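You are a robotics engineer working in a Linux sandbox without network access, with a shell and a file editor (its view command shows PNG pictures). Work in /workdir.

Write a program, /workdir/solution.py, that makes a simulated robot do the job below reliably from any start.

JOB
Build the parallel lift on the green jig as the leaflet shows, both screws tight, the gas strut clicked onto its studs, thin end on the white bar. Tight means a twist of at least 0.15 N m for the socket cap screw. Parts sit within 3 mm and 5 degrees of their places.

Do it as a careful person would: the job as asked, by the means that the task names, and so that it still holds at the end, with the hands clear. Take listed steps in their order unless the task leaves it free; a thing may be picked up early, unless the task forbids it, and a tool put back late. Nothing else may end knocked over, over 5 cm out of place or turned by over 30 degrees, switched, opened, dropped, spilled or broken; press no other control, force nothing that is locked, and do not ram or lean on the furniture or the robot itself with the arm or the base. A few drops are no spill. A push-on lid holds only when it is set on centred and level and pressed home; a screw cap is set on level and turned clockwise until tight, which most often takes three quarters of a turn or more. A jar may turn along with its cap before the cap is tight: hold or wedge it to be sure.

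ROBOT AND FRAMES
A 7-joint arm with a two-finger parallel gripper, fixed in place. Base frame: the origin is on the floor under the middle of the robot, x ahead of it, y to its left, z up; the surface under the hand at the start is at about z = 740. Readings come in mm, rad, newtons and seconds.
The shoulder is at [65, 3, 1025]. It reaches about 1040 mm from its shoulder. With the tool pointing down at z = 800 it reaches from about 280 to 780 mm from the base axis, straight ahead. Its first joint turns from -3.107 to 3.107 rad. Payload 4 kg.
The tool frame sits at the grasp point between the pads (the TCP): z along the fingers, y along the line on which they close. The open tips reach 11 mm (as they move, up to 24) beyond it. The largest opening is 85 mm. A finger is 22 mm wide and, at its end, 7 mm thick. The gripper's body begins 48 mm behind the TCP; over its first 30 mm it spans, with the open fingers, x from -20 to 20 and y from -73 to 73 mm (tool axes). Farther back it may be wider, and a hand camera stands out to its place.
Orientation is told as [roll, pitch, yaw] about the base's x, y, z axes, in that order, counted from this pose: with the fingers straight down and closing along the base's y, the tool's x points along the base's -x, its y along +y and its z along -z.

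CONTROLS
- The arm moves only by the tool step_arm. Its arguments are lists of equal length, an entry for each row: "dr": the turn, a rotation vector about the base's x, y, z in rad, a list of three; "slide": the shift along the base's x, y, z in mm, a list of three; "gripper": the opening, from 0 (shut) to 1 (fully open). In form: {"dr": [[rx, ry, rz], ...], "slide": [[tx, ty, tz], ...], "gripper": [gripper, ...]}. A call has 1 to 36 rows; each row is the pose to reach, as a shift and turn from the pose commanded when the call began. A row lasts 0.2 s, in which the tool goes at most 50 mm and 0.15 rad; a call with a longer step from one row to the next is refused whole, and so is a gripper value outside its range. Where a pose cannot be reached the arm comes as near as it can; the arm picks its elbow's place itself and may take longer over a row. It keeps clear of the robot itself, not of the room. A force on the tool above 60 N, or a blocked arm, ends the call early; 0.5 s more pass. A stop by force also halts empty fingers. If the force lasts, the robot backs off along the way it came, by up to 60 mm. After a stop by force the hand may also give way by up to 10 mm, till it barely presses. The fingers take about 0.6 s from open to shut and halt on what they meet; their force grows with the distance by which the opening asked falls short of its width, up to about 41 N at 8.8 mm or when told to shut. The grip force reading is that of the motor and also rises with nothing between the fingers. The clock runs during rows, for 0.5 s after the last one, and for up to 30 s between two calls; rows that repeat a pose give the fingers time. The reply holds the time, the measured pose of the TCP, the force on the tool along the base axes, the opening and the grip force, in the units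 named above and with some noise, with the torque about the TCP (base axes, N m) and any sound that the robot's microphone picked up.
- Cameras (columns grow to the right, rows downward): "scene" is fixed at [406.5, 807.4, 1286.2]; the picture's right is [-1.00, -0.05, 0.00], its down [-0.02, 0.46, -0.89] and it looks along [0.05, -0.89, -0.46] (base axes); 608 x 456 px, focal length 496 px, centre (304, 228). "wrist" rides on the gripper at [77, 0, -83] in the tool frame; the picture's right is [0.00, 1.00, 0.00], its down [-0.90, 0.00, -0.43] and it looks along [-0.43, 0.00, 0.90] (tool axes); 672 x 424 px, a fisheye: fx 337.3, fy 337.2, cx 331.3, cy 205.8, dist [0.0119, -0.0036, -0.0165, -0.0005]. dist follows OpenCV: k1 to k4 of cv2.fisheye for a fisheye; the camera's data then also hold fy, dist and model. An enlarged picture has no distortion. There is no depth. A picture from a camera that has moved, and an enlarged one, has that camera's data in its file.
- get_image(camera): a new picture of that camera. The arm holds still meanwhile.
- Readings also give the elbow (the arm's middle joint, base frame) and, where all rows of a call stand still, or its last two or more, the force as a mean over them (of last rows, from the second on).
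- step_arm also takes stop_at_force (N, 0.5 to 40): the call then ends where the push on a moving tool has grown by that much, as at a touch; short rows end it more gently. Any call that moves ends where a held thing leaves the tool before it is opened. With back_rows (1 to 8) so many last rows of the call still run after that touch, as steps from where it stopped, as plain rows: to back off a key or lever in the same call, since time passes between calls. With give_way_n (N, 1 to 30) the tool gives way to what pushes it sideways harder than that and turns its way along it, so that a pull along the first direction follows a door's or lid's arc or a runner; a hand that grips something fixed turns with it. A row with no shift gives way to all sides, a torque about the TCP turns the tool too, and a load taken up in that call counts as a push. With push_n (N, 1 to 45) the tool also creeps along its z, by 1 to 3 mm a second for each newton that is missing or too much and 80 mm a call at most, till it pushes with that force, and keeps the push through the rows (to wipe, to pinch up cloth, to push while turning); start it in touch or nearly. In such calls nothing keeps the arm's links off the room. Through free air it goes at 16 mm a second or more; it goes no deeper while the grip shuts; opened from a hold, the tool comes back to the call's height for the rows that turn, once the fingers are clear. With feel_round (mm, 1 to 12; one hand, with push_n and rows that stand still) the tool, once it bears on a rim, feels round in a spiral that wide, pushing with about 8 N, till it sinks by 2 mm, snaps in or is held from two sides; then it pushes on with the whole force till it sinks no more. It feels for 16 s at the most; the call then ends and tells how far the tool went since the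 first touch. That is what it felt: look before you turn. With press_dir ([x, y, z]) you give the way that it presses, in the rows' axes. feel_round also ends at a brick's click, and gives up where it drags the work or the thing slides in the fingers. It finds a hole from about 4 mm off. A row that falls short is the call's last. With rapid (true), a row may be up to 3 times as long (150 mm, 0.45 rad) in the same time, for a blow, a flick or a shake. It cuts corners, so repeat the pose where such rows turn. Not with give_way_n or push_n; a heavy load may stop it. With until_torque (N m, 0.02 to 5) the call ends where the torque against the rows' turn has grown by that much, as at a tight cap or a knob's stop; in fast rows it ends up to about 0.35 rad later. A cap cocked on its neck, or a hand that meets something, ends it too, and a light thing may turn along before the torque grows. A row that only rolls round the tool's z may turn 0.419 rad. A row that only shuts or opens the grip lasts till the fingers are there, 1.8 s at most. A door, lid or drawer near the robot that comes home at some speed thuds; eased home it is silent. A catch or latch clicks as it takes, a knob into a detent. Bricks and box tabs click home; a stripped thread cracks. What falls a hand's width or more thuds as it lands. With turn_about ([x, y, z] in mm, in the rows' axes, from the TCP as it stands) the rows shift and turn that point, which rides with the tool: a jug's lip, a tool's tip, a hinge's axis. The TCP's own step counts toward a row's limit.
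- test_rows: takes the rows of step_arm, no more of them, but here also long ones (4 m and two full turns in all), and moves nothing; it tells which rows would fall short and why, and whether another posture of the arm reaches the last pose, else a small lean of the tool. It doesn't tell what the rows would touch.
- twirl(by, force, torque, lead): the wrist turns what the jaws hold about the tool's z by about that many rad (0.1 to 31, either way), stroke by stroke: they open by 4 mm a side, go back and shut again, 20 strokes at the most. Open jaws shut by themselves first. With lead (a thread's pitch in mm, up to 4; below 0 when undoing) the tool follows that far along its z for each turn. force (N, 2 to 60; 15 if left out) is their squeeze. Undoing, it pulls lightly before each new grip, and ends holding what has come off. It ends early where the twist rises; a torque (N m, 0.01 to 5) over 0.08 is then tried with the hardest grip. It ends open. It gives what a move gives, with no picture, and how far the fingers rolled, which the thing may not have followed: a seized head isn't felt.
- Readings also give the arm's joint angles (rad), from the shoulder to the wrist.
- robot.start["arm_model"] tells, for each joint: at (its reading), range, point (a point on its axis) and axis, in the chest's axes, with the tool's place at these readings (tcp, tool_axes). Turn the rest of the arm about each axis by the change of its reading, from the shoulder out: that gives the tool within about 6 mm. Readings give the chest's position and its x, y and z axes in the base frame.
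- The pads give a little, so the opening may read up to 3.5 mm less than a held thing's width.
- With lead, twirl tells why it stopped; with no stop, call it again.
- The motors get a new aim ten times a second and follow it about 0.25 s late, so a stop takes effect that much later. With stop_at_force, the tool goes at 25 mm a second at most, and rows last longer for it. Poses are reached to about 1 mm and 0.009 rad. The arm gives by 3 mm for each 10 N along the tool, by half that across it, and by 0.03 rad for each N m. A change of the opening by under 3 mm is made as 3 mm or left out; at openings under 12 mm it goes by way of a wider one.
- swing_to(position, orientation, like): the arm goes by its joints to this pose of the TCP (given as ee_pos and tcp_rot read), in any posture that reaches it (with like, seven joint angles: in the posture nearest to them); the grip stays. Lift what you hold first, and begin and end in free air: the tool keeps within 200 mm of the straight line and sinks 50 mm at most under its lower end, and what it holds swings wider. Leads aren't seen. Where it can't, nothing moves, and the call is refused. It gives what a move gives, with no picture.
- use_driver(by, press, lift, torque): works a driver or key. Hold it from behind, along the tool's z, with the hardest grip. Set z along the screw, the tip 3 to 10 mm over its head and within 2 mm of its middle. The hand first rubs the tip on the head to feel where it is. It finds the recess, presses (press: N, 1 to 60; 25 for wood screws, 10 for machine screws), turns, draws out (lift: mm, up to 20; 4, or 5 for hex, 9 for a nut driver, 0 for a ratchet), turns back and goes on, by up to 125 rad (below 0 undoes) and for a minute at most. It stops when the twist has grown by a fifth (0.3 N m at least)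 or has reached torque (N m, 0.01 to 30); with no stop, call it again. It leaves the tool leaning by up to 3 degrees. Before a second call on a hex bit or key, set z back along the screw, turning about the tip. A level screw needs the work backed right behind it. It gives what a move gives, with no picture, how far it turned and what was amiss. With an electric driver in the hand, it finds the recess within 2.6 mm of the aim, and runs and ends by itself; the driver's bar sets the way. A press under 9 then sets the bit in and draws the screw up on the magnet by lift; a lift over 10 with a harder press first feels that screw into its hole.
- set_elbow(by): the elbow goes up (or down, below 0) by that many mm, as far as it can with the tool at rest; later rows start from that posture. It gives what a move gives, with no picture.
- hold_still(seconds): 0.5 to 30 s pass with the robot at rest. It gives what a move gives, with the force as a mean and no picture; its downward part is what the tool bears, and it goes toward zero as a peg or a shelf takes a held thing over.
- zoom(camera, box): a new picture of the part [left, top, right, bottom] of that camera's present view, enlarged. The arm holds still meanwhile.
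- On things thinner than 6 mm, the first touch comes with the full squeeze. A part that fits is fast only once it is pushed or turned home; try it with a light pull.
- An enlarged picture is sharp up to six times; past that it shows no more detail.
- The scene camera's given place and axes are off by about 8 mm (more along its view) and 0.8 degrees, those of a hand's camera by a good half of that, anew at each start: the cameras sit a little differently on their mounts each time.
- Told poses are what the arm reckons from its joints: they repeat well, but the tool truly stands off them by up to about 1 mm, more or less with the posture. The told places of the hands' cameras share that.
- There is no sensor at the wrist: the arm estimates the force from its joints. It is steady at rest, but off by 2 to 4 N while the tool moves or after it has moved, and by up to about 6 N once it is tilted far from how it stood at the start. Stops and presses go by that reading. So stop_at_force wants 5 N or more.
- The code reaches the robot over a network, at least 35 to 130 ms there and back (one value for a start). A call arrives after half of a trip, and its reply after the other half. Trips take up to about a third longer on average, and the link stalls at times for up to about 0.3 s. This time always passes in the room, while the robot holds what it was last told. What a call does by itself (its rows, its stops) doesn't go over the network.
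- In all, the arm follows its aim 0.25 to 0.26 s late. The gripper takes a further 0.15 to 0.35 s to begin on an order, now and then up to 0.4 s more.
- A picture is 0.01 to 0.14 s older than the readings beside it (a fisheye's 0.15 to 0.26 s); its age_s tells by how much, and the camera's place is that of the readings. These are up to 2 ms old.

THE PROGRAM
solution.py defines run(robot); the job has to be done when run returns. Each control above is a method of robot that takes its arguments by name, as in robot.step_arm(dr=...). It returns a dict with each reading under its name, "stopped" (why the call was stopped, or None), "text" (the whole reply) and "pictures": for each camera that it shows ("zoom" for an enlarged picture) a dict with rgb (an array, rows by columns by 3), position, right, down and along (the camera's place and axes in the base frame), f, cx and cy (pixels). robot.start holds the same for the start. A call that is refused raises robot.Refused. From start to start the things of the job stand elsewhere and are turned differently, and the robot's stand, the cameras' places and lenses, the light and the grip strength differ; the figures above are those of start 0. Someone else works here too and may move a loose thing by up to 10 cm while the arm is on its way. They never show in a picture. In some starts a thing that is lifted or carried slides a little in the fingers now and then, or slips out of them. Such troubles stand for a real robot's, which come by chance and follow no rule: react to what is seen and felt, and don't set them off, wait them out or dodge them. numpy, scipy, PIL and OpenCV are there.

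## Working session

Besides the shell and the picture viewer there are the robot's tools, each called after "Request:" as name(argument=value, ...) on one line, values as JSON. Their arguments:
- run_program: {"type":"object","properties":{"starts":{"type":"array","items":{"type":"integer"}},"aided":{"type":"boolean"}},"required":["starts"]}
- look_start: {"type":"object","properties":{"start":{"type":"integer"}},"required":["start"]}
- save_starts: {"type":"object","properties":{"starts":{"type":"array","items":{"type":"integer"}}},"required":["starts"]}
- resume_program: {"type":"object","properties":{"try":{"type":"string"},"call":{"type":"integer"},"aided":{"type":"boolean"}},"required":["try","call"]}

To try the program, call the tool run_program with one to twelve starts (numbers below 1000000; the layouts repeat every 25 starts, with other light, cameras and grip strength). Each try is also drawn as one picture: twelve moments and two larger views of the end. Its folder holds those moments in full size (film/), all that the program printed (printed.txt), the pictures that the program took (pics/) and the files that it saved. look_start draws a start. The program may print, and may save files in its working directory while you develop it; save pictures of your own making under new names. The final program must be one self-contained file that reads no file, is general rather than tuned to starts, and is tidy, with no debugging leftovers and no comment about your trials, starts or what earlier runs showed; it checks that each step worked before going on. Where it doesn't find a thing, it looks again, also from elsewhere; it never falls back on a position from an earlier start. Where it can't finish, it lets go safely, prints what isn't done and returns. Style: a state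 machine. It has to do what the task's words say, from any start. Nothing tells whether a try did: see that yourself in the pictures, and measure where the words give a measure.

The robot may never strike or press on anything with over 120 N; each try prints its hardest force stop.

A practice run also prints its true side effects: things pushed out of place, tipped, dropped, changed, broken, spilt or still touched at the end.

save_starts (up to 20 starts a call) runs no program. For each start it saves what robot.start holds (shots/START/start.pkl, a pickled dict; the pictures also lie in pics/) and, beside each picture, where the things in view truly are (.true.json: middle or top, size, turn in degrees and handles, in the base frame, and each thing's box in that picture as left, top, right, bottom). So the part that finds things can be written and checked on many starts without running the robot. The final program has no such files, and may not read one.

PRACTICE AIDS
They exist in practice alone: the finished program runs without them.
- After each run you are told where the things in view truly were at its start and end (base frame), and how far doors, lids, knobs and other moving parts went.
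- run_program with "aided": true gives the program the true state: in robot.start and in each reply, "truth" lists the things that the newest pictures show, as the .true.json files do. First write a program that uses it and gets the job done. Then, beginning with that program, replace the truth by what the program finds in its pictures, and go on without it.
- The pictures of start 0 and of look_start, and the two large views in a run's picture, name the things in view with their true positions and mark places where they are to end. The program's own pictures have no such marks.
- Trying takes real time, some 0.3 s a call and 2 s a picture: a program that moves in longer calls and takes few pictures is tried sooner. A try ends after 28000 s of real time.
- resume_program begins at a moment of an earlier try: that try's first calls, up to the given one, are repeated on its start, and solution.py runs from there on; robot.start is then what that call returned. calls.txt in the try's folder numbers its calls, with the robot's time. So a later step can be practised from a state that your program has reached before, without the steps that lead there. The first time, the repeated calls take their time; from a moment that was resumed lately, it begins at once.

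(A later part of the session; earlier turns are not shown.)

```bash
cd /workdir && cat src/g_job*
```

```text
# ---------------------------------------------------------------------------------------
# The job
# ---------------------------------------------------------------------------------------

# What is on the table: the shape, how many, and for each of its rests the usual heights.
STOCK = ((WHITE_BAR, 1, [[0]]), (LEAFLET, 1, [[0]]), (KEY, 1, [[0]]), (PLATE, 2, [[16]]),
         (DOWEL_BOARD, 1, [[0]]), (PLATE_REST, 1, [[0]]), (KEY_BOARD, 1, [[0]]),
         (PLAIN_BAR, 1, [[0]]), (STRUT, 1, [[0]]), (BUSH, 4, [[0], [0]]), (DOWEL, 4, [[4], []]),
         (SCREW, 2, [[0]]))
MOST_TROUBLES, MOST_PICKS = 9, 16
FIRM_PUSH, MILD_PUSH = 46, 24
SEATED, BUSH_FIT, NUDGE_DEPTH = 1.8, 17.8, 3.5
SEEK_PATTERN = [np.zeros(3)] + [2.2 * level(k * np.pi / 3) for k in (0, 3, 1, 4, 2, 5)]
SCREW_TORQUE, LEAST_TORQUE, SCREW_LEAD = 0.25, 0.18, 1.25


class Slot:
    """A part's place in the assembly.

    The part meets its counterpart at entry above that place, must sink by catch before it may
    be let go, and is let go at one of the release heights or where it bears with the push.
    The host is the thing by which the place is sighted, with a ring on it if there is one.
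    """

    def __init__(self, name, shape, at, entry, catch, push, release_heights, host=None, ring=None):
        self.name, self.shape, self.thing = name, shape, Thing(shape, at)
        self.entry, self.catch, self.push = entry, catch, push
        self.release_heights, self.host, self.ring = release_heights, host, ring
        self.filled = self.done = False
        self.proud = 0.0
        self.let_go_at = None
        self.tries = self.picks = 0

    @property
    def pose(self):
        return self.thing.pose


def slots_on(jig):
    """The places of all parts, in the leaflet's order."""
    def at(xy, z, yaw=0.0):
        return jig.pose @ flat_pose(*xy, z, yaw)

    across = bearing(LINKS[1] - LINKS[0])
    stud = HOLE_OFFSET + BAR_STUD * level(across)[:2]
    dowels = [Slot("dowel %d" % (k + 1), DOWEL, at(hole, JIG_TOP), 12, 3.5, 20, (0, 4),
                   jig, JIG.rings[k]) for k, hole in enumerate(DOWEL_HOLES)]
    bars = [Slot(shape.name, shape, at(side * HOLE_OFFSET, LINK_TOP, across), 38, 30, 9, (0,))
            for shape, side in ((PLAIN_BAR, -1), (WHITE_BAR, 1))]
    bushes = [Slot("bush %d" % (k + 1), BUSH, at(hole, POST_TOP - 25), 37.6, 10, 16,
                   (2.5, 10, 17), dowels[k].thing) for k, hole in enumerate(DOWEL_HOLES)]
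    plates = [Slot("plate %d" % (k + 1), PLATE, at(link, POST_TOP), 12.6, 6, 12, (0, 3),
                   jig, JIG.rings[4 + k]) for k, link in enumerate(LINKS)]
    screws = [Slot("screw %d" % (k + 1), SCREW, at(link, POST_TOP - 12), 20, 5, 7, (12, 14),
                   plates[k].thing, PLATE.rings[2]) for k, link in enumerate(LINKS)]
    strut = Slot("strut", STRUT, at((BALL_POST + stud) / 2, 51.5, bearing(stud - BALL_POST)),
                 8, 4, 14, (0,))
    return dowels + bars + bushes + plates + screws + [strut]


def features_of(thing):
    """Groups of points to look at, one close view for each."""
    if thing.shape.radius < 75:
        return [thing.corners]
    along = thing.shape.corners[:, 0]
    inner = BAR_STUD - 10 if thing.shape is WHITE_BAR else along.max() - 30
    return [thing.corners[side * along > inner] for side in (1, -1)]


class Job:
    """The state machine: each state does one step, checks it and returns the next state."""

    def __init__(self, robot):
        self.robot = robot
        self.hand = Hand(robot)
        self.eye = Eye(robot, self.hand)
        self.planner = Planner(self.hand)
        self.jig = self.slot = self.part = self.move = self.load = None
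        self.slots, self.shots, self.views, self.mirages = [], [], [], []
        self.surveys = self.troubles = 0
        self.last_held_at = self.hand.place

    def run(self):
        state = self.wake
        while state:
            try:
                state = state()
            except (Trouble, self.robot.Refused) as trouble:
                print("%s: %s" % (state.__name__, trouble))
                self.troubles += 1
                state = self.recover if self.troubles < MOST_TROUBLES + 3 else self.give_up

    # ----- helpers -----

    @property
    def built(self):
        return [self.jig] + [slot.thing for slot in self.slots if slot.filled]

    def loose(self, shape):
        return [t for t in self.planner.things if t.shape is shape and t not in self.built]

    def nearest_slot(self, point, *shapes):
        return min((slot for slot in self.slots if slot.shape in shapes),
                   key=lambda slot: slot.thing.distance(point))

    def on_jig(self, thing):
        off = apply(inverse(self.jig.pose), thing.centre) - JIG.centre
        return np.all(np.abs(off[:2]) < JIG.half[:2])

    def way_to(self, end):
        opening = self.hand.opening if self.load else max(self.hand.opening, self.hand.asked_opening)
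        return self.planner.stations(end, opening, self.load)

    def travel(self, end):
        stations = self.way_to(end)
        if not stations:
            raise Trouble("there is no free way")
        self.hand.go(*stations, stride=30.0 if self.load else 45.0)
        if self.load and not self.holds():
            raise Trouble("the %s has left the fingers" % self.load.shape.name)

    def holds(self):
        grasp = self.move.grasp
        return (5.0 if grasp.use == "pluck" else grasp.width - 4.0) < self.hand.opening < grasp.width + 2.5

    def look(self, points, axes, distance, margin, sight=-EZ):
        """Goes to where the camera sees the points well, and takes a view."""
        vantages = self.planner.vantages(points, axes, distance, self.hand.opening, self.load,
                                         self.eye.lens, sight)
        for tool in itertools.islice(vantages, 12):
            if self.way_to(tool):
                self.travel(tool)
                return self.eye.view(points, margin)
        raise Trouble("there is no place to look from")

    def side_views(self, points):
        """Slanting views of the points from the left and from the right."""
        azimuth, views = self.hand.azimuth(points.mean(axis=0)), []
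        for side in (1, -1):
            slant = rot(level(azimuth) * 0.55 * side)
            with contextlib.suppress(Trouble):
                views.append(self.look(points, slant @ tool_axes(azimuth, 0.3), 200, 25, -slant @ EZ))
        return views

    def doubts(self, thing):
        """Counts the vain tries at a thing in this spot; a dowel seldom stands off its board."""
        odd = thing.shape is DOWEL and thing.upright and all(
            board.distance(thing.pose[:3, 3]) > 0 for board in self.loose(DOWEL_BOARD))
        spot = max(8, thing.shape.radius / 4)
        return odd + sum(np.hypot(*(mirage.centre - thing.centre)[:2]) < spot
                         for mirage in self.mirages if mirage.shape is thing.shape)

    def take_stock(self, stock):
        """Finds the loose things in the latest survey: where they usually rest, else anywhere."""
        views = [self.eye.develop(shot) for shot in self.shots]
        planner = self.planner
        planner.things, planner.table = self.built, table_outline(views, self.jig)
        for shape, count, heights in stock:
            count -= sum(slot.filled and slot.shape is shape for slot in self.slots)
            if count:
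                floors = [planner.floor + np.array(usual) for usual in heights]
                found = find(shape, views, *WORK_AREA, floors, planner.things, count, planner.table)
                planner.things += sorted(found, key=self.doubts)[:count]
        for shape in dict.fromkeys(slot.shape for slot in self.slots):
            empty = [slot for slot in self.slots if slot.shape is shape and not slot.filled]
            unsure = [t for t in self.loose(shape) if t.sharpness < 0.36 or self.doubts(t) or self.on_jig(t)]
            missing = len(empty) - len(self.loose(shape)) + len(unsure)
            if missing:
                planner.things = [thing for thing in planner.things if thing not in unsure]
                places = [raised(slot.pose, slot.entry * share) for slot in empty for share in (0, 0.5, 0.9)]
                found = unsure + find_fallen(shape, views, planner.floor, planner.things, planner.table, places)
                found.sort(key=lambda thing: 0.3 * (self.doubts(thing) - thing.share) - thing.merit
                           + 0.06 * thing.askew
                           + min(0.3, np.linalg.norm(thing.centre - self.last_held_at) / 1000))
                planner.things += distinct(found, self.loose(shape))[:missing]

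    def push_down(self, point, radius, opening, above, firm, tight=0.0):
        """Presses with the finger tips on a spot that should come to lie at a point.

        Only in the tight last millimetres of a press fit does it push as hard as it takes.
        Returns by how much the spot stays higher.
        """
        def enough(force):
            left = hand.place[2] - tool[2, 3]
            return force > (firm if left < 0.8 else np.inf if left < tight else min(firm, MILD_PUSH))

        hand = self.hand
        tool = self.planner.poke(point, radius, opening)
        hand.asked_opening = opening
        self.travel(raised(tool, above + 3))
        hand.settle(raised(tool, above + 3), 0.7)
        proud = np.inf
        for _ in range(6):
            hand.press(tool[:2, 3], tool[2, 3] - 5, np.inf, steady=True, until=enough)
            before, proud = proud, min(proud, hand.pressed_to - tool[2, 3])
            if not 0.8 < proud < min(tight, before - 0.3):
                break
        if opening:
            hand.grip(opening + 7)
        hand.lift(12)
        return proud

    def reach_down(self, tool):
        if not self.hand.feel(tool):
            raise Trouble("the open fingers met something")
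        self.hand.settle(tool, 0.7)

    def let_go(self):
        self.hand.grip(self.move.target.opening)
        self.load = None

    def rise(self):
        """Lifts the hand and its load straight up, clear of the parts."""
        lowest = self.planner.lowest(self.hand.pose, self.hand.opening, self.load)
        if lowest < self.planner.floor + 75:
            self.hand.lift(min(90, self.planner.floor + 78 - lowest))

    def vacate(self):
        self.slot.filled = False
        self.planner.things.remove(self.slot.thing)

    def judge(self, proud, fast=True):
        """Ends the work on a slot by the height at which its part has been felt.

        A part that is not home is worked on once more, and after that taken up and set in anew.
        """
        slot = self.slot
        slot.tries += 1
        if abs(proud) < SEATED and fast:
            slot.done, self.troubles = True, 0
            return self.choose
        slot.proud, missing = proud, proud <= -SEATED
        if missing or slot.tries % 2 == 0:
            self.vacate()
            if not missing:
                self.planner.things.append(Thing(slot.shape, raised(slot.pose, proud)))
                return self.choose
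        raise Trouble("the %s is not home (%.1f mm off its height)" % (slot.name, proud))

    # ----- states: getting to know the table -----

    def wake(self):
        """Brings the arm into the posture with its elbow upright, high over the table."""
        for radius, height, azimuth in itertools.product(
                (500, 430), (1220, 1160), (0, self.hand.azimuth(self.hand.place))):
            try:
                self.hand.swing(self.eye.overlook(radius, azimuth, height, 0.44))
                return self.survey
            except self.robot.Refused:
                continue
        self.hand.go(self.eye.overlook(500, 0, 1220, 0.44))
        return self.survey

    def survey(self):
        """Takes pictures of the whole table, each time from other places."""
        self.hand.asked_opening = FULL_OPENING
        azimuths = np.linspace(-0.95, 0.95, 5) + (0, 0.16, -0.16)[self.surveys % 3]
        self.surveys += 1
        self.shots = []
        for tool in ([self.eye.overlook(405, a, 1100, 0.36) for a in azimuths]
                     + [self.eye.overlook(640, a, 1180, 0.64) for a in azimuths[::-1]]):
            if self.way_to(tool):
                self.travel(tool)
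                self.shots.append(self.eye.shoot(SURVEY_BOX))
        if len(self.shots) < 4:
            raise Trouble("the arm cannot look over the table")
        if self.slots:
            return self.find_parts
        self.eye.table_colour = table_colour([shot[0] for shot in self.shots])
        return self.find_jig

    def find_jig(self):
        views = [self.eye.develop(shot) for shot in self.shots]
        rough = candidates(JIG, np.eye(4), TABLE_HEIGHT, views, *WORK_AREA, 1, [])
        if not rough:
            raise Trouble("the jig is not to be seen")
        self.jig = rough[0]
        self.take_stock(STOCK[:3])
        centre = self.jig.centre
        view = self.look(centre[None], tool_axes(self.hand.azimuth(centre), 0.44), 400, 250)
        best = max((fit(jig, [view], 25, freedoms(jig, (EX, EY, EZ)))
                    for jig in (self.jig, reversed_thing(self.jig))), key=lambda t: t.sharpness)
        if best.score < 0.4:
            raise Trouble("the jig is not where it seemed to be")
        self.jig.pose = raised(best.pose, TABLE_HEIGHT - best.pose[2, 3])
        self.views = [view]
        return self.measure_jig

    def measure_jig(self):
        """Sights the jig's holes from several sides and touches its plate."""
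        for link, heading, pitch, roll in ((0, 0, 0, 0), (0, 0, 0.7, 0), (0, 1.5, 0, -0.2),
                                           (1, 0, 0, 0), (1, -1.5, 0, 0.2), (1, 1.9, 0, 0)):
            point = apply(self.jig.pose, [*LINKS[link], LINK_TOP])
            axes = tool_axes(self.hand.azimuth(point) + heading, pitch, roll)
            with contextlib.suppress(Trouble):
                self.views.append(self.look(point + box_corners((-30, 30), (-30, 30), [0]), axes, 215, 55))
        sightings = [s for view in self.views for s in sight_jig(self.jig, view)]
        if len(sightings) < 12:
            raise Trouble("too few of the jig's holes are to be seen")
        self.jig.pose = calibrate(self.jig, sightings, 3.0)[1]
        self.jig.pose[2, 3] += self.push_down(apply(self.jig.pose, EZ * JIG_TOP), 11, 0, 6, 7)
        self.eye.correction, self.jig.pose, misfit = calibrate(self.jig, sightings, 0.3)
        if misfit > 0.5 or abs(self.jig.pose[2, 3] - TABLE_HEIGHT) > 6:
            raise Trouble("the sightings of the jig do not agree")
        self.planner.floor = self.jig.pose[2, 3]
        self.slots = slots_on(self.jig)
        return self.find_parts

    def find_parts(self):
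        """Takes stock; a round part that has dropped into its place is left there."""
        self.take_stock(STOCK)
        if self.surveys == 1 and any(len(self.loose(shape)) < count for shape, count, _ in STOCK):
            raise Trouble("not all things have been seen")
< truncated lines 316-349 >
...art for part in self.loose(shape) if only in (None, part)]:
                move = planner.rescue(part, slot.thing, its_slot, self.slots)
                if move:
                    return move
        parts = [part for part in self.loose(slot.shape) if only in (None, part)]
        in_the_way = [part for part in parts if self.on_jig(part)]
        return planner.next_move(in_the_way, slot) or planner.next_move(parts, slot)

    def inspect(self):
        """Looks closely at the chosen part and its neighbours, and plans anew."""
        part, others, planned = self.part, self.planner.others(self.part), self.move
        axes = tool_axes(self.hand.azimuth(part.centre), 0.3)
        if planned:
            axes = (planned.source.at @ planned.grasp.tool)[:3, :3]
            self.hand.asked_opening = planned.source.opening
        self.mirages.append(Thing(part.shape, part.pose))
        self.views = [self.look(points, axes, 200, 25) for points in features_of(part)]
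        found = relocate(part, self.views, others)
        if self.troubles or part.askew or self.on_jig(part) or not planned:
            self.views += [view for points in features_of(part) for view in self.side_views(points)]
            found = relocate_anyhow(found, self.views, others, self.planner.floor)
        if not found.confirmed:
            raise Trouble("the %s is not where it was seen" % part.shape.name)
        part.pose = match_stud(found, self.views).pose
        for other in others:
            if other not in self.built and other.distance(part.shell).min() < 30:
                found = fit(other, self.views, 3, None, self.planner.others(other))
                if found.confirmed and found.share > 0.2:
                    other.pose = found.pose
        self.move = self.plan(part)
        if not self.move and not planned:
            raise Trouble("the %s cannot be reached" % part.shape.name)
        self.mirages.pop()
        self.slot.picks += 1
        if self.slot.picks > MOST_PICKS:
            return self.give_up
        if not self.move:
            return self.choose
        return self.nudge if self.move.grasp.use == "nudge" else self.take

    def nudge(self):
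        """Draws a part that cannot be gripped out of its corner."""
        hand, move = self.hand, self.move
        tool, shift = move.source.at @ move.grasp.tool, (move.target.at - move.source.at)[:3, 3]
        hand.asked_opening = 0
        self.travel(raised(tool, 25))
        self.reach_down(raised(tool, 5))
        hand.press(tool[:2, 3], tool[2, 3] - 4, 4, step=1.5)
        hand.rows([-NUDGE_DEPTH * EZ] * 2 + list(segment(np.zeros(3), shift, 2.5) - NUDGE_DEPTH * EZ))
        self.last_held_at = apply(move.target.at, move.thing.shape.centre)
        self.rise()
        return self.survey

    def take(self):
        hand, move, part = self.hand, self.move, self.move.thing
        likeness = inverse(part.pose) @ move.source.at
        tool = move.source.at @ move.grasp.tool
        hand.asked_opening = move.source.opening
        tips = apply(tool, EZ * tip_reach(move.source.opening))
        near = part.corners[np.linalg.norm(part.corners - tips, axis=1) < 60]
        self.travel(raised(tool, near[:, 2].max() + 22 - tips[2]))
        glance = self.eye.view(near, 12)
        others = self.planner.others(part)
        found = fit(part, self.views + [glance], 3, freedoms(part, (EX, EY, EZ)), others)
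        if fit(found, [glance], 0.5, None, others).sharpness < 0.13:
            raise Trouble("the %s has been moved" % part.shape.name)
        part.pose = found.pose
        tool = part.pose @ likeness @ move.grasp.tool
        self.planner.vain_grasps.append(tool)
        hand.go(raised(tool, near[:, 2].max() + 8 - tips[2]))
        self.reach_down(tool)
        before = hand.pose
        hand.grip(0)
        if not self.holds():
            hand.grip(move.source.opening)
            raise Trouble("the fingers did not get the %s" % part.shape.name)
        self.planner.vain_grasps.pop()
        self.load = Thing(part.shape, as_gripped(move.grasp, inverse(before) @ part.pose @ likeness))
        self.planner.things.remove(part)
        if move.grasp.use == "drag":
            return self.drag
        hand.lift(16)
        return self.aim if move.final else self.lay_down

    def drag(self):
        self.hand.go(self.move.target.at @ self.move.grasp.tool, stride=10)
        return self.leave_on_table

    def put_away(self):
        """Finds a free spot for the part in the hand, so that it can be taken anew."""
        held = Thing(self.load.shape, self.move.source.at)
        self.move = self.planner.staging(held, None, self.planner.things, {},
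                                         [(self.move.grasp, Stance(0.0))]) or self.move
        if self.move.final:
            raise Trouble("there is no free spot for the %s" % held.shape.name)
        return self.lay_down

    def lay_down(self):
        tool = self.move.target.at @ inverse(self.load.pose)
        self.travel(raised(tool, 12))
        if not self.hand.feel(raised(tool, 3)) and self.hand.place[2] > tool[2, 3] + 9:
            self.planner.things.append(Thing(OBSTACLE, flat_pose(*tool[:2, 3], self.planner.floor)))
            raise Trouble("something lies where the %s was to go" % self.load.shape.name)
        self.hand.press(tool[:2, 3], tool[2, 3] - 0.6, 6, step=1.5)
        return self.leave_on_table

    def leave_on_table(self):
        laid = Thing(self.load.shape, self.move.target.at)
        laid.pose = raised(laid.pose, self.planner.floor - laid.rest_height)
        self.planner.things.append(laid)
        self.let_go()
        if self.move.grasp.use in ("drag", "tip"):
            self.hand.go(shifted(self.hand.pose, -30 * self.hand.pose[:3, 2]), stride=8)
            self.last_held_at = laid.centre
            self.rise()
            return self.survey
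        self.hand.lift(25)
        return self.choose

    def aim(self):
        """Sights the place with the part in the hand, and how the part sits in the fingers."""
        slot, target = self.slot, self.move.target
        tool = target.at @ inverse(self.load.pose)
        if slot.host:
            rings = [slot.ring] if slot.ring else slot.host.shape.rings
            points = apply(slot.host.pose, rings[0].points)
            view = self.look(points, tool[:3, :3], 190, 30)
            others = self.planner.things + [Thing(self.load.shape, self.hand.pose @ self.load.pose)]
            host = fit(slot.host, [view], 4, freedoms(slot.host, turns=()),
                       [other for other in others if other is not slot.host])
            mark = (mark_at(slot.ring, host.pose, [view], 1.8, []) if slot.ring
                    else host.centre if host.crisp else None)
            if mark is not None:
                offset, ray = (mark - target.at[:3, 3]) * [1, 1, 0], unit(view.eye - mark)
                if ray[2] < 0.82:
                    offset -= ray * (ray @ offset) * [1, 1, 0]
                target.at = shifted(target.at, offset)
                if tool[2, 2] < -0.94:
                    slot.thing.pose = shifted(slot.pose, (target.at - slot.pose)[:3, 3] * [1, 1, 0])
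        else:
            self.travel(raised(tool, slot.entry + 15))
        held = Thing(self.load.shape, self.hand.pose @ self.load.pose)
        near = held.corners[np.linalg.norm(held.corners - self.hand.place, axis=1) < 90]
        slide = slide_in_hand(held, self.eye.view(near, 14))
        self.load.pose = inverse(self.hand.pose) @ raised(held.pose, -slide)
        return self.insert

    def insert(self):
        """Lowers the part into its place; where it bears on the rim, it is tried a little aside."""
        hand, slot = self.hand, self.slot
        release = self.move.target.at @ inverse(self.load.pose)
        seat = release[2, 3] - (self.move.target.at[2, 3] - slot.pose[2, 3])
        rim = seat + slot.entry
        above = raised(release, rim + 4 - release[2, 3])
        self.travel(above)
        hand.sounds.clear()
        for aside in SEEK_PATTERN:
            hand.settle(shifted(above, aside))
            for depth in (slot.catch, slot.catch / 2):
                hand.press(release[:2, 3] + aside[:2], release[2, 3], slot.push)
                if hand.pressed_to < rim - depth:
                    slot.proud = hand.pressed_to - seat
                    return self.leave_in_place
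            hand.lift(rim + 4 - hand.place[2])
        raise Trouble("the %s does not go in" % slot.name)

    def leave_in_place(self):
        self.slot.filled, self.slot.let_go_at = True, self.hand.pose
        self.planner.things.append(self.slot.thing)
        self.let_go()
        self.hand.lift(20)
        return self.choose

    # ----- states: making it fast -----

    def press_home(self):
        slot = self.slot
        top, radius, opening, above, firm, tight = {DOWEL: (50, 3.9, 0, 14, FIRM_PUSH, 10),
                                                    BUSH: (25, 9, 13, 20, FIRM_PUSH, BUSH_FIT),
                                                    PLATE: (8, 11, 0, 4, 12, 0)}[slot.shape]
        proud = self.push_down(apply(slot.pose, EZ * top), radius, opening,
                               max(slot.proud + 4, above), firm, tight)
        if slot.shape is BUSH and proud > BUSH_FIT:
            bar = self.nearest_slot(slot.thing.centre, PLAIN_BAR, WHITE_BAR)
            bar.done, bar.tries = False, 0
        return self.judge(proud)

    def check_stud(self):
        """Sees that the white bar's stud is at the right end; if not, the bar is set in anew."""
        slot = self.slot
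        spot = stud_spot(slot.pose)
        view = self.look(spot, tool_axes(self.hand.azimuth(spot[0])), 200, 25)
        votes = stud_votes(slot.pose, [view])
        if not votes:
            raise Trouble("the place of the white bar's stud is hidden")
        if votes > 0:
            return self.centre_bar
        self.vacate()
        self.planner.things.append(reversed_thing(slot.thing))
        return self.choose

    def bar_offset(self, ring):
        """How far a hole of the bar lies off its dowel."""
        slot = self.slot
        points = apply(slot.pose, ring.points)
        bush = self.nearest_slot(points[0], BUSH)
        if bush.done:
            return np.zeros(3)
        pin = (Thing(BUSH, raised(bush.pose, bush.proud)) if bush.filled
               else self.nearest_slot(points[0], DOWEL).thing)
        view = self.look(points, tool_axes(self.hand.azimuth(points[0])), 200, 16)
        pin = fit(pin, [view], 3, None, [self.jig, slot.thing])
        bar = fit(slot.thing, [view], 4.5, freedoms(slot.thing, turns=()), [pin])
        if not (bar.crisp and pin.crisp):
            raise Trouble("the %s is not seen on its dowels" % slot.name)
        return (apply(bar.pose, ring.centre) - pin.centre) * [1, 1, 0]

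    def centre_bar(self):
        """Centres the bar's holes on the dowels, as the bushes need it."""
        hand, slot = self.hand, self.slot
        offsets = [self.bar_offset(ring) for ring in BAR_RINGS]
        slot.tries += 1
        if np.linalg.norm(offsets, axis=1).max() < (1.4 if slot.tries < 5 else 2.0):
            slot.done, self.troubles = True, 0
            return self.choose
        if slot.tries > 6:
            raise Trouble("the %s cannot be centred" % slot.name)
        tool, opening = slot.let_go_at, 40
        hand.asked_opening = opening
        self.travel(raised(tool, 24))
        self.reach_down(tool)
        along = slot.pose[:3, 0]
        shift = along * (along @ (hand.place - tool[:3, 3])) - np.mean(offsets, axis=0)
        turn = np.cross(offsets[0] - offsets[1], along) / (2 * BAR_HOLE)
        tool = pose(tool[:3, 3] + shift, rot(turn) @ tool[:3, :3])
        hand.grip(0)
        hand.go(raised(tool, 4))
        hand.settle(raised(tool, 2.5), 0.3)
        hand.press(tool[:2, 3], tool[2, 3] - 1, 5, step=1.5)
        slot.let_go_at = hand.pose
        hand.grip(opening)
        hand.lift(25)
        return self.centre_bar

    def tighten(self):
        """Turns the screw by its head till it is tight, and feels that it has gone all the way."""
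        hand, slot = self.hand, self.slot
        tool = self.planner.poke(apply(slot.pose, EZ * (21.5 + np.clip(slot.proud, 0, 8))), 0, 26)
        hand.asked_opening = 26
        self.travel(raised(tool, 14))
        hand.settle(raised(tool, 14))
        self.reach_down(tool)
        twists = []
        for _ in range(8):
            stop = hand.note(self.robot.twirl(by=25, force=15, torque=SCREW_TORQUE, lead=SCREW_LEAD))["stopped"]
            if stop:
                told = re.search(r"at about ([0-9.]+) N m", stop)
                twists.append(float(told[1]) if told else SCREW_TORQUE * ("torque asked" in stop))
                if not told or len(twists) == 3:
                    break
        gone = hand.opening < 6
        hand.grip(26)
        hand.lift(15)
        hand.go(raised(tool, 14))
        if gone:
            self.vacate()
            raise Trouble("the %s does not stand in its hole" % slot.name)
        proud = self.push_down(apply(slot.pose, EZ * 28), 5, 0, 12, 8)
        if max(twists, default=0) < LEAST_TORQUE and abs(proud) < 2:
            slot.proud = 0.0
            raise Trouble("the %s is not tight" % slot.name)
        return self.judge(proud)

    def click_on(self):
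        slot = self.slot
        prouds = [self.push_down(apply(slot.pose, [side * STRUT_SOCKET, 0, 15.3]), 7, 0,
                                 max(slot.proud + 4, 6), FIRM_PUSH, 5) for side in (-1, 1)]
        clicked = any("snap" in sound or "click" in sound for sound in self.hand.sounds)
        return self.judge(max(prouds, key=abs), clicked)

    # ----- states: ending, and getting out of trouble -----

    def recover(self):
        """Gets clear; a part still in the hand is tried again or put away, else all is seen anew."""
        self.last_held_at = self.hand.place
        if self.load and not self.holds():
            self.load = None
        self.rise()
        self.hand.raise_elbow()
        if self.load:
            return self.aim if self.move.final and self.troubles in (1, 4) else self.put_away
        return self.survey if self.troubles < MOST_TROUBLES else self.give_up

    def withdraw(self):
        self.travel(self.eye.overlook(450, self.hand.azimuth(self.jig.centre), 1150, 0.44))
        print("The lift is built.")

    def give_up(self):
        with contextlib.suppress(self.robot.Refused):
            if self.load:
                lowest = self.planner.lowest(self.hand.pose, self.hand.opening, self.load)
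                self.hand.feel(raised(self.hand.pose, self.planner.floor - lowest))
                self.let_go()
            self.rise()
        print("Not done: " + (", ".join(slot.name for slot in self.slots if not slot.done)
                              if self.slots else "all of it, for the jig was not found"))


def run(robot):
    Job(robot).run()
```

```bash
cd /workdir && sed -n 312,352p src/g_job*; cat src/e_planner*
```

```text
        """Takes stock; a round part that has dropped into its place is left there."""
        self.take_stock(STOCK)
        if self.surveys == 1 and any(len(self.loose(shape)) < count for shape, count, _ in STOCK):
            raise Trouble("not all things have been seen")
        for slot in self.slots:
            for part in self.loose(slot.shape) if slot.shape.round_about_z else ():
                off = (part.pose - slot.pose)[:3, 3]
                if (not slot.filled and part.upright and np.hypot(*off[:2]) < 4
                        and off[2] < slot.entry + 10 and not self.doubts(part) > 1):
                    self.mirages.append(part)
                    self.planner.things[self.planner.things.index(part)] = slot.thing
                    slot.filled, slot.proud = True, slot.entry - slot.catch
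        return self.choose

    # ----- states: bringing a part to its place -----

    def choose(self):
        """Takes up the first step of the leaflet that is not done."""
        self.slot = slot = next((slot for slot in self.slots if not slot.done), None)
        if not slot:
            return self.withdraw
        self.hand.raise_elbow()
        if slot.filled:
            return {DOWEL: self.press_home, BUSH: self.press_home, PLATE: self.press_home,
                    PLAIN_BAR: self.centre_bar, WHITE_BAR: self.check_stud,
                    SCREW: self.tighten, STRUT: self.click_on}[slot.shape]
        self.move, parts = self.plan(), self.loose(slot.shape)
        if not self.move and not parts:
            raise Trouble("no %s is to be seen" % slot.shape.name)
        self.part = self.move.thing if self.move else min(parts, key=self.doubts)
        return self.inspect

    def plan(self, only=None):
        """The next move; parts that the coming one would hem in are moved away first."""
        planner, slot = self.planner, self.slot
        later = {s.shape: s for s in self.slots if not s.filled and s.shape is not slot.shape}
        for shape, its_slot in later.items():
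            for part in [part for part in self.loose(shape) if only in (None, part)]:
                move = planner.rescue(part, slot.thing, its_slot, self.slots)
                if move:
                    return move


# ---------------------------------------------------------------------------------------
# Planning grasps and ways
# ---------------------------------------------------------------------------------------

PAD_HALF = 11.0
LEAST_GAP = 0.6
ROOMY = 7.0
SIGHT_LINES = np.array([(-np.sin(slant), 0, np.cos(slant)) for slant in (0.01, 0.2, 0.4, 0.54)])


class Grasp:
    """A tool pose in the frame of a thing.

    Its use is to "place" the thing exactly, or only to "shift" it, to "pluck" it out of a corner,
    to "tip" it over, to "drag" it, or to "nudge" it with the shut finger tips.
    """

    def __init__(self, tool, width, cost, use):
        self.tool, self.width, self.cost, self.use = tool, width, cost, use


def pinches(rest, points, width, depths, pitches, rolls=(0,), headings=(0, np.pi), use="place"):
    """Grasps of a resting thing at points, the pads reaching down past them by a depth.

    Points and depths that come earlier in their lists are preferred.
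    """
    found = []
    pitches = sorted({side * pitch for pitch in pitches for side in (1, -1)})
    for (i, point), (k, depth), pitch, roll, heading in itertools.product(
            enumerate(points), enumerate(depths), pitches, rolls, headings):
        depth = (depth - (width / 2 + 10) * abs(np.sin(roll))) / np.cos(roll)
        sine, cosine = abs(np.sin(pitch)), np.cos(pitch)
        aside = max(0, PAD_HALF - depth / (sine + cosine)) * min(1, abs(pitch) / 0.7)
        bite = (depth - (PAD_HALF - aside) * sine) / cosine
        if bite > 2:
            axes = tool_axes(heading, pitch, roll)
            on_pad = np.array([-np.sign(pitch) * aside, 0, tip_reach(width) - bite])
            tool = inverse(rest) @ pose(apply(rest, point) - axes @ on_pad, axes)
            cost = (0.2 * i + 0.5 * k + 1.2 * abs(pitch) + 3 * abs(roll) + 0.3 * (pitch < 0)
                    + {"shift": 1, "pluck": 5}.get(use, 0))
            found.append(Grasp(tool, width, cost, use))
    return sorted(found, key=lambda grasp: grasp.cost)


def upset_grasps(shape, rest):
    """Grasps from which an upset thing can be tipped over."""
    if shape.round_about_z:
        width = 2 * shape.blocks[0].half[0]
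        return pinches(rest, [EZ * 7], width, [5, 9], (0.3, 0.5, 0.65, 0.8),
                       headings=(np.pi / 2, -np.pi / 2), use="tip")
    middle, width = (8.5, 17) if shape is STRUT else (10, 28 if rest[2, 2] < -0.9 else 20)
    return pinches(rest, [(x, 0, middle) for x in np.array([0, 14, -14]) - 20 * (shape is STRUT)],
                   width, [7.4, 4.5], (0, 0.3, 0.6, 0.8, 1.0), (0, 0.15, -0.15, 0.3, -0.3), use="tip")


def laying_pose(thing):
    """The pose in which to let a thing go on the table; from it an upset one falls over."""
    shape = thing.shape
    if not thing.upset:
        return thing.rest
    angle = shape.upsets[thing.posture - shape.fair_rests]
    return shape.rolled(angle - np.sign(angle) * (1.3 if angle == np.pi else 0.92))


@functools.lru_cache(maxsize=None)
def grasps_of(shape, posture):
    if posture >= shape.fair_rests:
        return upset_grasps(shape, shape.rests[posture])
    flat, side = np.eye(4), shape.rests[posture]

    def end_to_end(length, depths):
        return pinches(side, [(0, y, length / 2) for y in (0, 5, -5, 8.5, -8.5)], length, depths,
                       (0, 0.2, 0.4, 0.6), headings=(np.pi / 2, -np.pi / 2), use="shift")

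    def skew(height, width, depth):
        return pinches(side, [(0, y, height) for y in (0, 6, -6)], width, [depth], (0, 0.3),
                       headings=[k * np.pi / 6 for k in range(12) if k % 3], use="pluck")

    if shape is DOWEL and posture == 0:
        return pinches(flat, [EZ * 38], 10, [12], (0, 0.2, 0.4, 0.6), headings=[0])
    if shape is DOWEL:
        return (pinches(side, [EZ * 33, EZ * 25], 10, [4.2], (0, 0.3, 0.7, 0.85))
                + pinches(side, [EZ * 25, EZ * 12, EZ * 42], 10, [4.2, 2.8], (0, 0.3), (0, 0.2, -0.2),
                          use="shift")
                + end_to_end(50, [4.2, 2.5]))
    if shape is BUSH and posture == 0:
        return pinches(flat, [EZ * 22.5], 22.8, [5.5, 9], (0, 0.2, 0.4, 0.6, 0.8), headings=[0])
    if shape is BUSH:
        return (pinches(side, [EZ * 22.5], 22.8, [9.5], (0, 0.3, 0.6, 0.75, 0.9))
                + pinches(side, [EZ * 22.5], 22.8, [7, 4], (0, 0.3), (0, 0.2, -0.2), use="shift")
                + end_to_end(25, [8, 3]) + skew(15, 29, 7))
    if shape is SCREW:
        return (pinches(side, [EZ * 25], 13, [6.0], (0, 0.25, 0.5, 0.75, 0.84, 0.95), (0, 0.15, -0.15))
                + pinches(side, [EZ * 25], 13, [4.5, 3], (0, 0.25, 0.5), use="shift")
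                + pinches(side, [EZ * 7], 7.8, [3.8, 2.5], [0], use="shift")
                + end_to_end(28, [4.8, 3]) + skew(23, 20, 4.5))
    if shape is PLATE:
        points = [(x, 0, 4) for x in (0, 12, -12, 30, -30, 44, -44)]
        return (pinches(flat, points, 42, [6.5, 3.2], (0, 0.15, 0.3, 0.45, 0.6, 0.75, 0.9, 1.05))
                + pinches(flat, points[:3], 42, [9.5, 13], (0, 0.3, 0.6), (0.14, -0.14, 0.28, -0.28),
                          use="shift"))
    if shape is STRUT:
        return (pinches(flat, [(x, 0, 8.5) for x in (-20, -8, -34, 2, -48)], 17, [7.4],
                        (0, 0.2, 0.4, 0.6, 0.8, 1.0), (0, 0.22, -0.22))
                + pinches(flat, [(x, 0, 8.5) for x in (-20, -8, -34)], 17, [4.5], (0, 0.3), use="shift")
                + pinches(flat, [(x, 0, 8) for x in (-STRUT_SOCKET, STRUT_SOCKET)], 17.6, [6.5],
                          (0.5, 0.75, 1.0, 1.15), headings=np.arange(16) * np.pi / 8, use="drag"))
    return (pinches(flat, [(x, 0, 12) for x in (0, 12, -12, 26, -26)], 28, [9, 3.2],
                    (0, 0.2, 0.4, 0.6, 0.8))
            + pinches(flat, [(x, 0, 10) for x in (110, -110, 55, -55)], 28, [8.5], (0, 0.3, 0.6, 0.9),
                      (0, 0.15, -0.15), use="drag"))


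def touches(thing):
    """Ways to lay an edge of the shut finger tips on top of a thing."""
    found = []
    for block, share in itertools.product(thing.shape.blocks, (0, 0.7, -0.7)):
        longest = np.eye(3)[block.half.argmax()] * block.half
        plumb = apply(thing.pose @ block.frame, share * longest) + np.outer(np.arange(0, 40, 0.3), EZ)
        top = plumb[thing.distance(plumb) < 0.3][-1]
        for k, pitch in itertools.product(range(12), (0.08, 0.4, 0.75)):
            axes = tool_axes(k * np.pi / 6, pitch)
            tool = pose(top - axes @ [4 - PAD_HALF, 0, tip_reach(0)], axes)
            found.append(Grasp(inverse(thing.pose) @ tool, 0, 2 * pitch + abs(share)
                               + (thing.corners[:, 2].max() - top[2]) / 6, "nudge"))
    return sorted(found, key=lambda grasp: grasp.cost)


def likenesses(shape, at):
    """The poses in which a shape looks just as it does at this one."""
    if shape.round_about_z and abs(at[2, 2]) > 0.85:
        return [at @ flat_pose(0, 0, 0, k * np.pi / 8) for k in range(16)]
    if shape is DOWEL:
        return [at, at @ pose(EZ * 50, rot(EX * np.pi))]
    return [at, at @ flat_pose(0, 0, 0, np.pi)] if shape.spin < np.pi else [at]


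def as_gripped(grasp, lay):
    """A thing's pose in the tool's frame once the jaws have centred it and squared it up."""
    pads, error = EZ * (tip_reach(grasp.width) - 5), lay @ grasp.tool
    return (pose(apply(error, pads) * [1, 0, 1], rot(EY * rotvec(error[:3, :3])[1]))
            @ pose(-pads) @ inverse(grasp.tool))


class Stance:
    """How the hand stands at one end of a move: the thing's pose, and the opening there."""

    def __init__(self, cost=np.inf, at=None, opening=None):
        self.cost, self.at, self.opening = cost, at, opening


class Move:
    """A way to take a thing from one stance to another; final if that is its place."""

    def __init__(self, thing, grasp, source, target, final):
        self.thing, self.grasp, self.final = thing, grasp, final
        self.source, self.target = source, target
        self.cost = grasp.cost + source.cost + target.cost


def cheapest(options):
    options = [option for option in options if option and np.isfinite(option.cost)]
    return min(options, key=lambda option: option.cost, default=None)


class Planner:
    """Chooses grasps and ways that the arm reaches and that keep clear of the known things."""

    def __init__(self, hand):
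        self.hand = hand
        self.things, self.vain_grasps = [], []
        self.floor = TABLE_HEIGHT
        self.table = None

    def others(self, thing):
        return [other for other in self.things if other is not thing]

    def gap(self, balls, things, most=ROOMY):
        for thing in things:
            most = thing.gap(*balls, most)
        return most

    def stance(self, shape, at, grasp, things):
        """The cost of holding a thing at a pose and of opening the fingers there."""
        tool = at @ grasp.tool
        strain = self.hand.strain(tool) + min(self.hand.strain(raised(tool, 45)), 1e9) / 2
        if strain > 50 or tool[2, 2] > -0.35:
            return Stance()
        strain += 1.5 * np.arccos(min(1, -(SIGHT_LINES @ tool[2, :3]).min()))
        strain += 3 * sum(is_near(tool, vain, 12, 0.25) for vain in self.vain_grasps)
        shut = self.gap(self.hand.balls(tool, grasp.width), things)
        best = Stance()
        for play in (7, 4.5, 2.5) if shut >= LEAST_GAP else ():
            opening = grasp.width + 2 * play
            centres, radii = balls = self.hand.balls(tool, opening)
            gap = min(shut, self.gap(balls, things))
            if (gap >= LEAST_GAP and (centres[:, 2] - radii).min() > self.floor + 0.2
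                    and self.gap(balls, [Thing(shape, at)]) > (1.5 if grasp.use in ("place", "drag") else -3)):
                cost = strain + 2.5 * (1 - gap / ROOMY) ** 2 + 0.15 * (7 - play)
                best = cheapest([best, Stance(cost, at, opening)])
                if gap > 4.5:
                    break
        return best

    def best_stance(self, shape, poses, grasp, things):
        best = Stance()
        strains = [self.hand.strain(at @ grasp.tool) for at in poses]
        for k in np.argsort(strains):
            if strains[k] < best.cost:
                best = cheapest([best, self.stance(shape, poses[k], grasp, things)]) or best
        return best

    def sources(self, thing, things, drags=False):
        """Each grasp by which a thing can be taken where it lies, with its stance."""
        poses = likenesses(thing.shape, thing.pose)
        for grasp in grasps_of(thing.shape, thing.posture):
            if (grasp.use == "drag") == drags:
                stance = self.best_stance(thing.shape, poses, grasp, things)
                if np.isfinite(stance.cost):
                    yield grasp, stance

    def best_sources(self, thing, things, count, drags=False):
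        return sorted(self.sources(thing, things, drags), key=lambda p: p[0].cost + p[1].cost)[:count]

    def direct(self, thing, slot, things, targets):
        """The best move of a thing straight to its place; targets remembers the stances there."""
        best = None
        for grasp in grasps_of(thing.shape, thing.posture):
            if grasp.use != "place" or best and grasp.cost > best.cost:
                continue
            if grasp not in targets:
                targets[grasp] = Stance()
                for k, short in enumerate(slot.release_heights):
                    stance = self.best_stance(
                        thing.shape, likenesses(thing.shape, raised(slot.pose, short)), grasp, things)
                    stance.cost += 0.5 * k
                    targets[grasp] = cheapest([targets[grasp], stance]) or stance
            if grasp.cost + targets[grasp].cost < (best.cost if best else np.inf):
                source = self.best_stance(thing.shape, likenesses(thing.shape, thing.pose), grasp, things)
                best = cheapest([best, Move(thing, grasp, source, targets[grasp], True)])
        if best and thing.askew:
            best.cost += 12
        return best

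    def free_poses(self, thing, things):
        """Poses in which a thing could lie on the bare table, within easy reach."""
        laying, spots = laying_pose(thing), []
        for radius, azimuth in itertools.product(range(380, 741, 40), np.arange(-1.1, 1.11, 0.07)):
            spot = self.hand.round_shoulder(radius, azimuth, self.floor + 8)
            edge = cv2.pointPolygonTest(self.table, (spot[0], spot[1]), True)
            room = min(edge, self.gap((spot[None], np.zeros(1)), things, thing.shape.radius + 55))
            if room > min(thing.shape.radius, 60) + 15:
                spots.append((np.linalg.norm(spot - thing.centre) / 8 - room, tuple(spot)))
        chosen = []
        for _, spot in sorted(spots):
            if len(chosen) < 7 and all(np.linalg.norm(np.subtract(spot, c)) > 70 for c in chosen):
                chosen.append(spot)
        for spot, k in itertools.product(chosen, range(min(12, len(thing.shape.yaws(laying))))):
            at = flat_pose(0, 0, self.floor, k * np.pi / 6) @ laying
            laid = Thing(thing.shape, shifted(at, (spot - apply(at, thing.shape.centre)) * [1, 1, 0]))
            if self.gap((laid.shell, np.zeros(len(laid.shell))), things, 15) >= 15:
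                yield laid

    def staging(self, thing, slot, things, targets, grasps=None):
        """A move that lays a thing down elsewhere, so that it can go to its place from there."""
        grasps = grasps or self.best_sources(thing, things, 60 if thing.upset else 12)
        onward, slot = [], None if thing.upset else slot
        for laid in self.free_poses(thing, things) if grasps else ():
            move = self.direct(laid, slot, things, targets) if slot else None
            if move or not slot:
                onward.append(((move.cost if move else 0)
                               + np.linalg.norm(laid.centre - thing.centre) / 400, laid.pose))
        best = None
        for cost, at in sorted(onward, key=lambda option: option[0])[:30]:
            for (grasp, source), drop in itertools.product(grasps, (0, 3, 6.5, 10)):
                if not best or cost + drop + grasp.cost + source.cost < best.cost:
                    target = self.best_stance(
                        thing.shape, likenesses(thing.shape, raised(at, drop)), grasp, things)
                    target.cost += cost + drop
                    best = cheapest([best, Move(thing, grasp, source, target, False)])
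        return best

    def dragging(self, thing, things):
        """A move that draws a thing nearer along the table, and turns it towards the arm."""
        moves = []
        grasps = self.best_sources(thing, things, 3, drags=True)
        azimuth = self.hand.azimuth(thing.centre)
        for (grasp, source), pull, aside, turn in itertools.product(
                grasps, (60, 110, 160), (-0.6, 0, 0.6), (-0.5, 0, 0.5)):
            held_at = apply(source.at @ grasp.tool, EZ * 20)
            at = (pose(held_at - pull * level(azimuth + aside)) @ flat_pose(0, 0, 0, turn)
                  @ pose(-held_at) @ source.at)
            target = self.stance(thing.shape, at, grasp, things)
            if np.isfinite(target.cost) and self.is_free(
                    self.hand.way(source.at @ grasp.tool, at @ grasp.tool, 15), target.opening,
                    Thing(thing.shape, inverse(grasp.tool)), things, 4):
                centre = apply(at, thing.shape.centre)
                target.cost += (self.hand.polar(pose(centre))[0] / 30
                                + 3 * abs(np.sin(bearing(at[:3, 0]) - self.hand.azimuth(centre))))
                moves.append(Move(thing, grasp, source, target, False))
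        return cheapest(moves)

    def nudging(self, thing, things):
        """A move that draws a thing, with the finger tips on its top, to where it can be taken."""
        def room(at):
            shell = Thing(thing.shape, at).shell
            return self.gap((shell, np.zeros(len(shell))), things, 0)

        ends = []
        for k, length in itertools.product(range(12), (14, 30)):
            way = [shifted(thing.pose, level(k * np.pi / 6) * length * s) for s in (0, 0.5, 1)]
            moved = Thing(thing.shape, way[-1])
            if (min(map(room, way)) > room(thing.pose) - 1
                    and cv2.pointPolygonTest(self.table, tuple(moved.centre[:2]), True) > 25):
                ends.append((min([grasp.cost + stance.cost for grasp, stance
                                  in self.sources(moved, things)], default=30) - length / 15, way))
        grasps = [grasp for grasp in touches(thing)
                  if self.hand.strain(thing.pose @ grasp.tool) < 2.5
                  and self.is_free([thing.pose @ grasp.tool], 0, None, things, LEAST_GAP)]
        for (cost, way), grasp in itertools.product(sorted(ends, key=lambda end: end[0]), grasps):
            if self.is_free([at @ grasp.tool for at in way], 0, None, things, LEAST_GAP):
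                return Move(thing, grasp, Stance(0.0, way[0], 0), Stance(cost, way[-1], 0), False)
        return None

    def next_move(self, parts, slot):
        """The best move towards filling a slot with one of the parts."""
        targets = {part: {} for part in parts}
        move = cheapest(self.direct(part, slot, self.others(part), targets[part]) for part in parts)
        if move and move.cost < 6:
            return move
        staged = cheapest(self.staging(part, slot, self.others(part), targets[part]) for part in parts)
        if staged:
            staged.cost += 1
        return (cheapest([move, staged])
                or cheapest(self.dragging(part, self.others(part)) for part in parts)
                or cheapest(self.nudging(part, self.others(part)) for part in parts))

    def rescue(self, part, coming, slot, slots):
        """A move that takes a part away, if a coming thing would leave no good grasp of it."""
        if coming.distance(part.shell).min() > 90:
            return None
        now = self.others(part)
        if any(grasp.cost + stance.cost < 5 for grasp, stance in self.sources(part, now + [coming])):
            return None
        grasps = self.best_sources(part, now, 12)
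        later = [s.thing for s in slots[:slots.index(slot)] if not s.filled]
        return self.staging(part, None, now + later, {}, grasps) if grasps else None

    def is_free(self, poses, opening, load, things, margin):
        """Whether the arm reaches the poses, with the hand and its load clear of the things.

        A way may begin in postures that would not be chosen, if the arm is in one already.
        """
        def out_of_reach(tool):
            return np.isinf(self.hand.strain(tool))

        later = itertools.dropwhile(out_of_reach, poses) if out_of_reach(self.hand.pose) else poses
        if any(map(out_of_reach, later)):
            return False
        for tool in poses:
            centres, radii = self.hand.balls(tool, opening)
            if load:
                shell = apply(tool, load.shell)
                centres, radii = np.vstack([centres, shell]), np.r_[radii, np.zeros(len(shell))]
            if self.gap((centres, radii), things, margin) < margin:
                return False
        return True

    def lowest(self, tool, opening, load):
        centres, radii = self.hand.balls(tool, opening)
        return min((centres[:, 2] - radii).min(), apply(tool, load.shell)[:, 2].min() if load else np.inf)

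    def stations(self, end, opening, load):
        """Poses by way of which the tool gets to the end: up, across and down."""
        hand = self.hand
        if self.lowest(hand.pose, opening, load) > self.floor + 70 < self.lowest(end, opening, load):
            if self.is_free(hand.way(hand.pose, end, 25), opening, load, self.things, 12):
                return [end]
        for height, pull in sorted(itertools.product((76, 100, 130, 170, 220, 290), (0, 40, 100, 180, 280)),
                                   key=sum):
            ends = []
            for tool in (hand.pose, end):
                rise = max(0, self.floor + height - self.lowest(tool, opening, load))
                clear = max(0, min(rise, self.floor + 68 - self.lowest(tool, opening, load)))
                inward = min(pull, max(0, hand.polar(tool)[0] - 430))
                ends.append((raised(tool, clear if inward else rise),
                             shifted(tool, EZ * rise - inward * level(hand.azimuth(tool[:3, 3])))))
            high = [*ends[0], *ends[1][::-1]]
            across = [step for a, b in zip(high, high[1:]) for step in hand.way(a, b, 25)]
            if self.is_free(across[1:-1], opening, load, self.things, 6):
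                return [t for t, after in zip(high, high[1:] + [end]) if not np.allclose(t, after)] + [end]
        return None

    def vantages(self, points, axes, distance, opening, load, lens, wanted):
        """Poses from which the camera sees the points, near the given axes and line of sight."""
        target = points.mean(axis=0)
        outward = np.cross(level(self.hand.azimuth(target)), EZ)
        options = []
        for lean, scale, slant, side in itertools.product(
                (0, 0.15, -0.15, 0.3, -0.3, 0.5, 0.75), (1, 0.85, 1.25), (0.08, 0.2, 0.32, 0.44, 0.54),
                (0, 0.2, -0.2, 0.4, -0.4)):
            leaning = rot(outward * lean) @ axes
            sight = leaning @ unit(np.array([-np.tan(slant), np.tan(side), 1]))
            tool = pose(target - scale * distance * sight - leaning @ CAMERA_MOUNT[:3, 3], leaning)
            cost = (3 * np.arccos(min(1, sight @ wanted)) + 4 * abs(lean) + abs(scale - 1)
                    + self.hand.strain(tool) / 2)
            options.append((cost, tool))
        for cost, tool in sorted(options, key=lambda option: option[0]):
            if np.isinf(cost):
                return
            pixels = fisheye_pixels(tool @ CAMERA_MOUNT, lens, points)
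            if pixels.min() < 22 or pixels[:, 0].max() > 640 or pixels[:, 1].max() > 255:
                continue
            rays = np.linspace(points, apply(tool, CAMERA_MOUNT[:3, 3]), 40)[5:].reshape(-1, 3)
            hiding = [t for t in self.things if t.shape in (KEY, LEAFLET)]
            hiding += [Thing(load.shape, tool @ load.pose)] if load else []
            if (self.gap((rays, np.zeros(len(rays))), hiding) > 3
                    and self.lowest(tool, opening, load) > self.floor + 30
                    and self.is_free([tool], opening, load, self.things, 9)):
                yield tool

    def poke(self, point, radius, opening):
        """The pose in which the finger tips lie on a level disc round a point."""
        options = []
        for k, pitch in itertools.product(range(-5, 6), (0, 0.1, 0.2, 0.3)):
            heading = self.hand.azimuth(point) + k * np.pi / 8
            axes = rot(np.cross(level(self.hand.azimuth(point)), EZ) * pitch) @ tool_axes(heading)
            tool = pose(point + EZ * radius * np.tan(pitch) - axes[:, 2] * tip_reach(opening), axes)
            cost = self.hand.strain(tool) + self.hand.strain(raised(tool, 40)) / 2 + 4 * pitch + 0.1 * abs(k)
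            if np.isfinite(cost):
                gap = self.gap(self.hand.balls(raised(tool, 4), opening), self.things, 3.5)
                options.append(Stance(cost + 3.5 - gap, tool))
        best = cheapest(options)
        if not best:
            raise Trouble("the finger tips cannot reach a place that has to be pressed")
        return best.at
```

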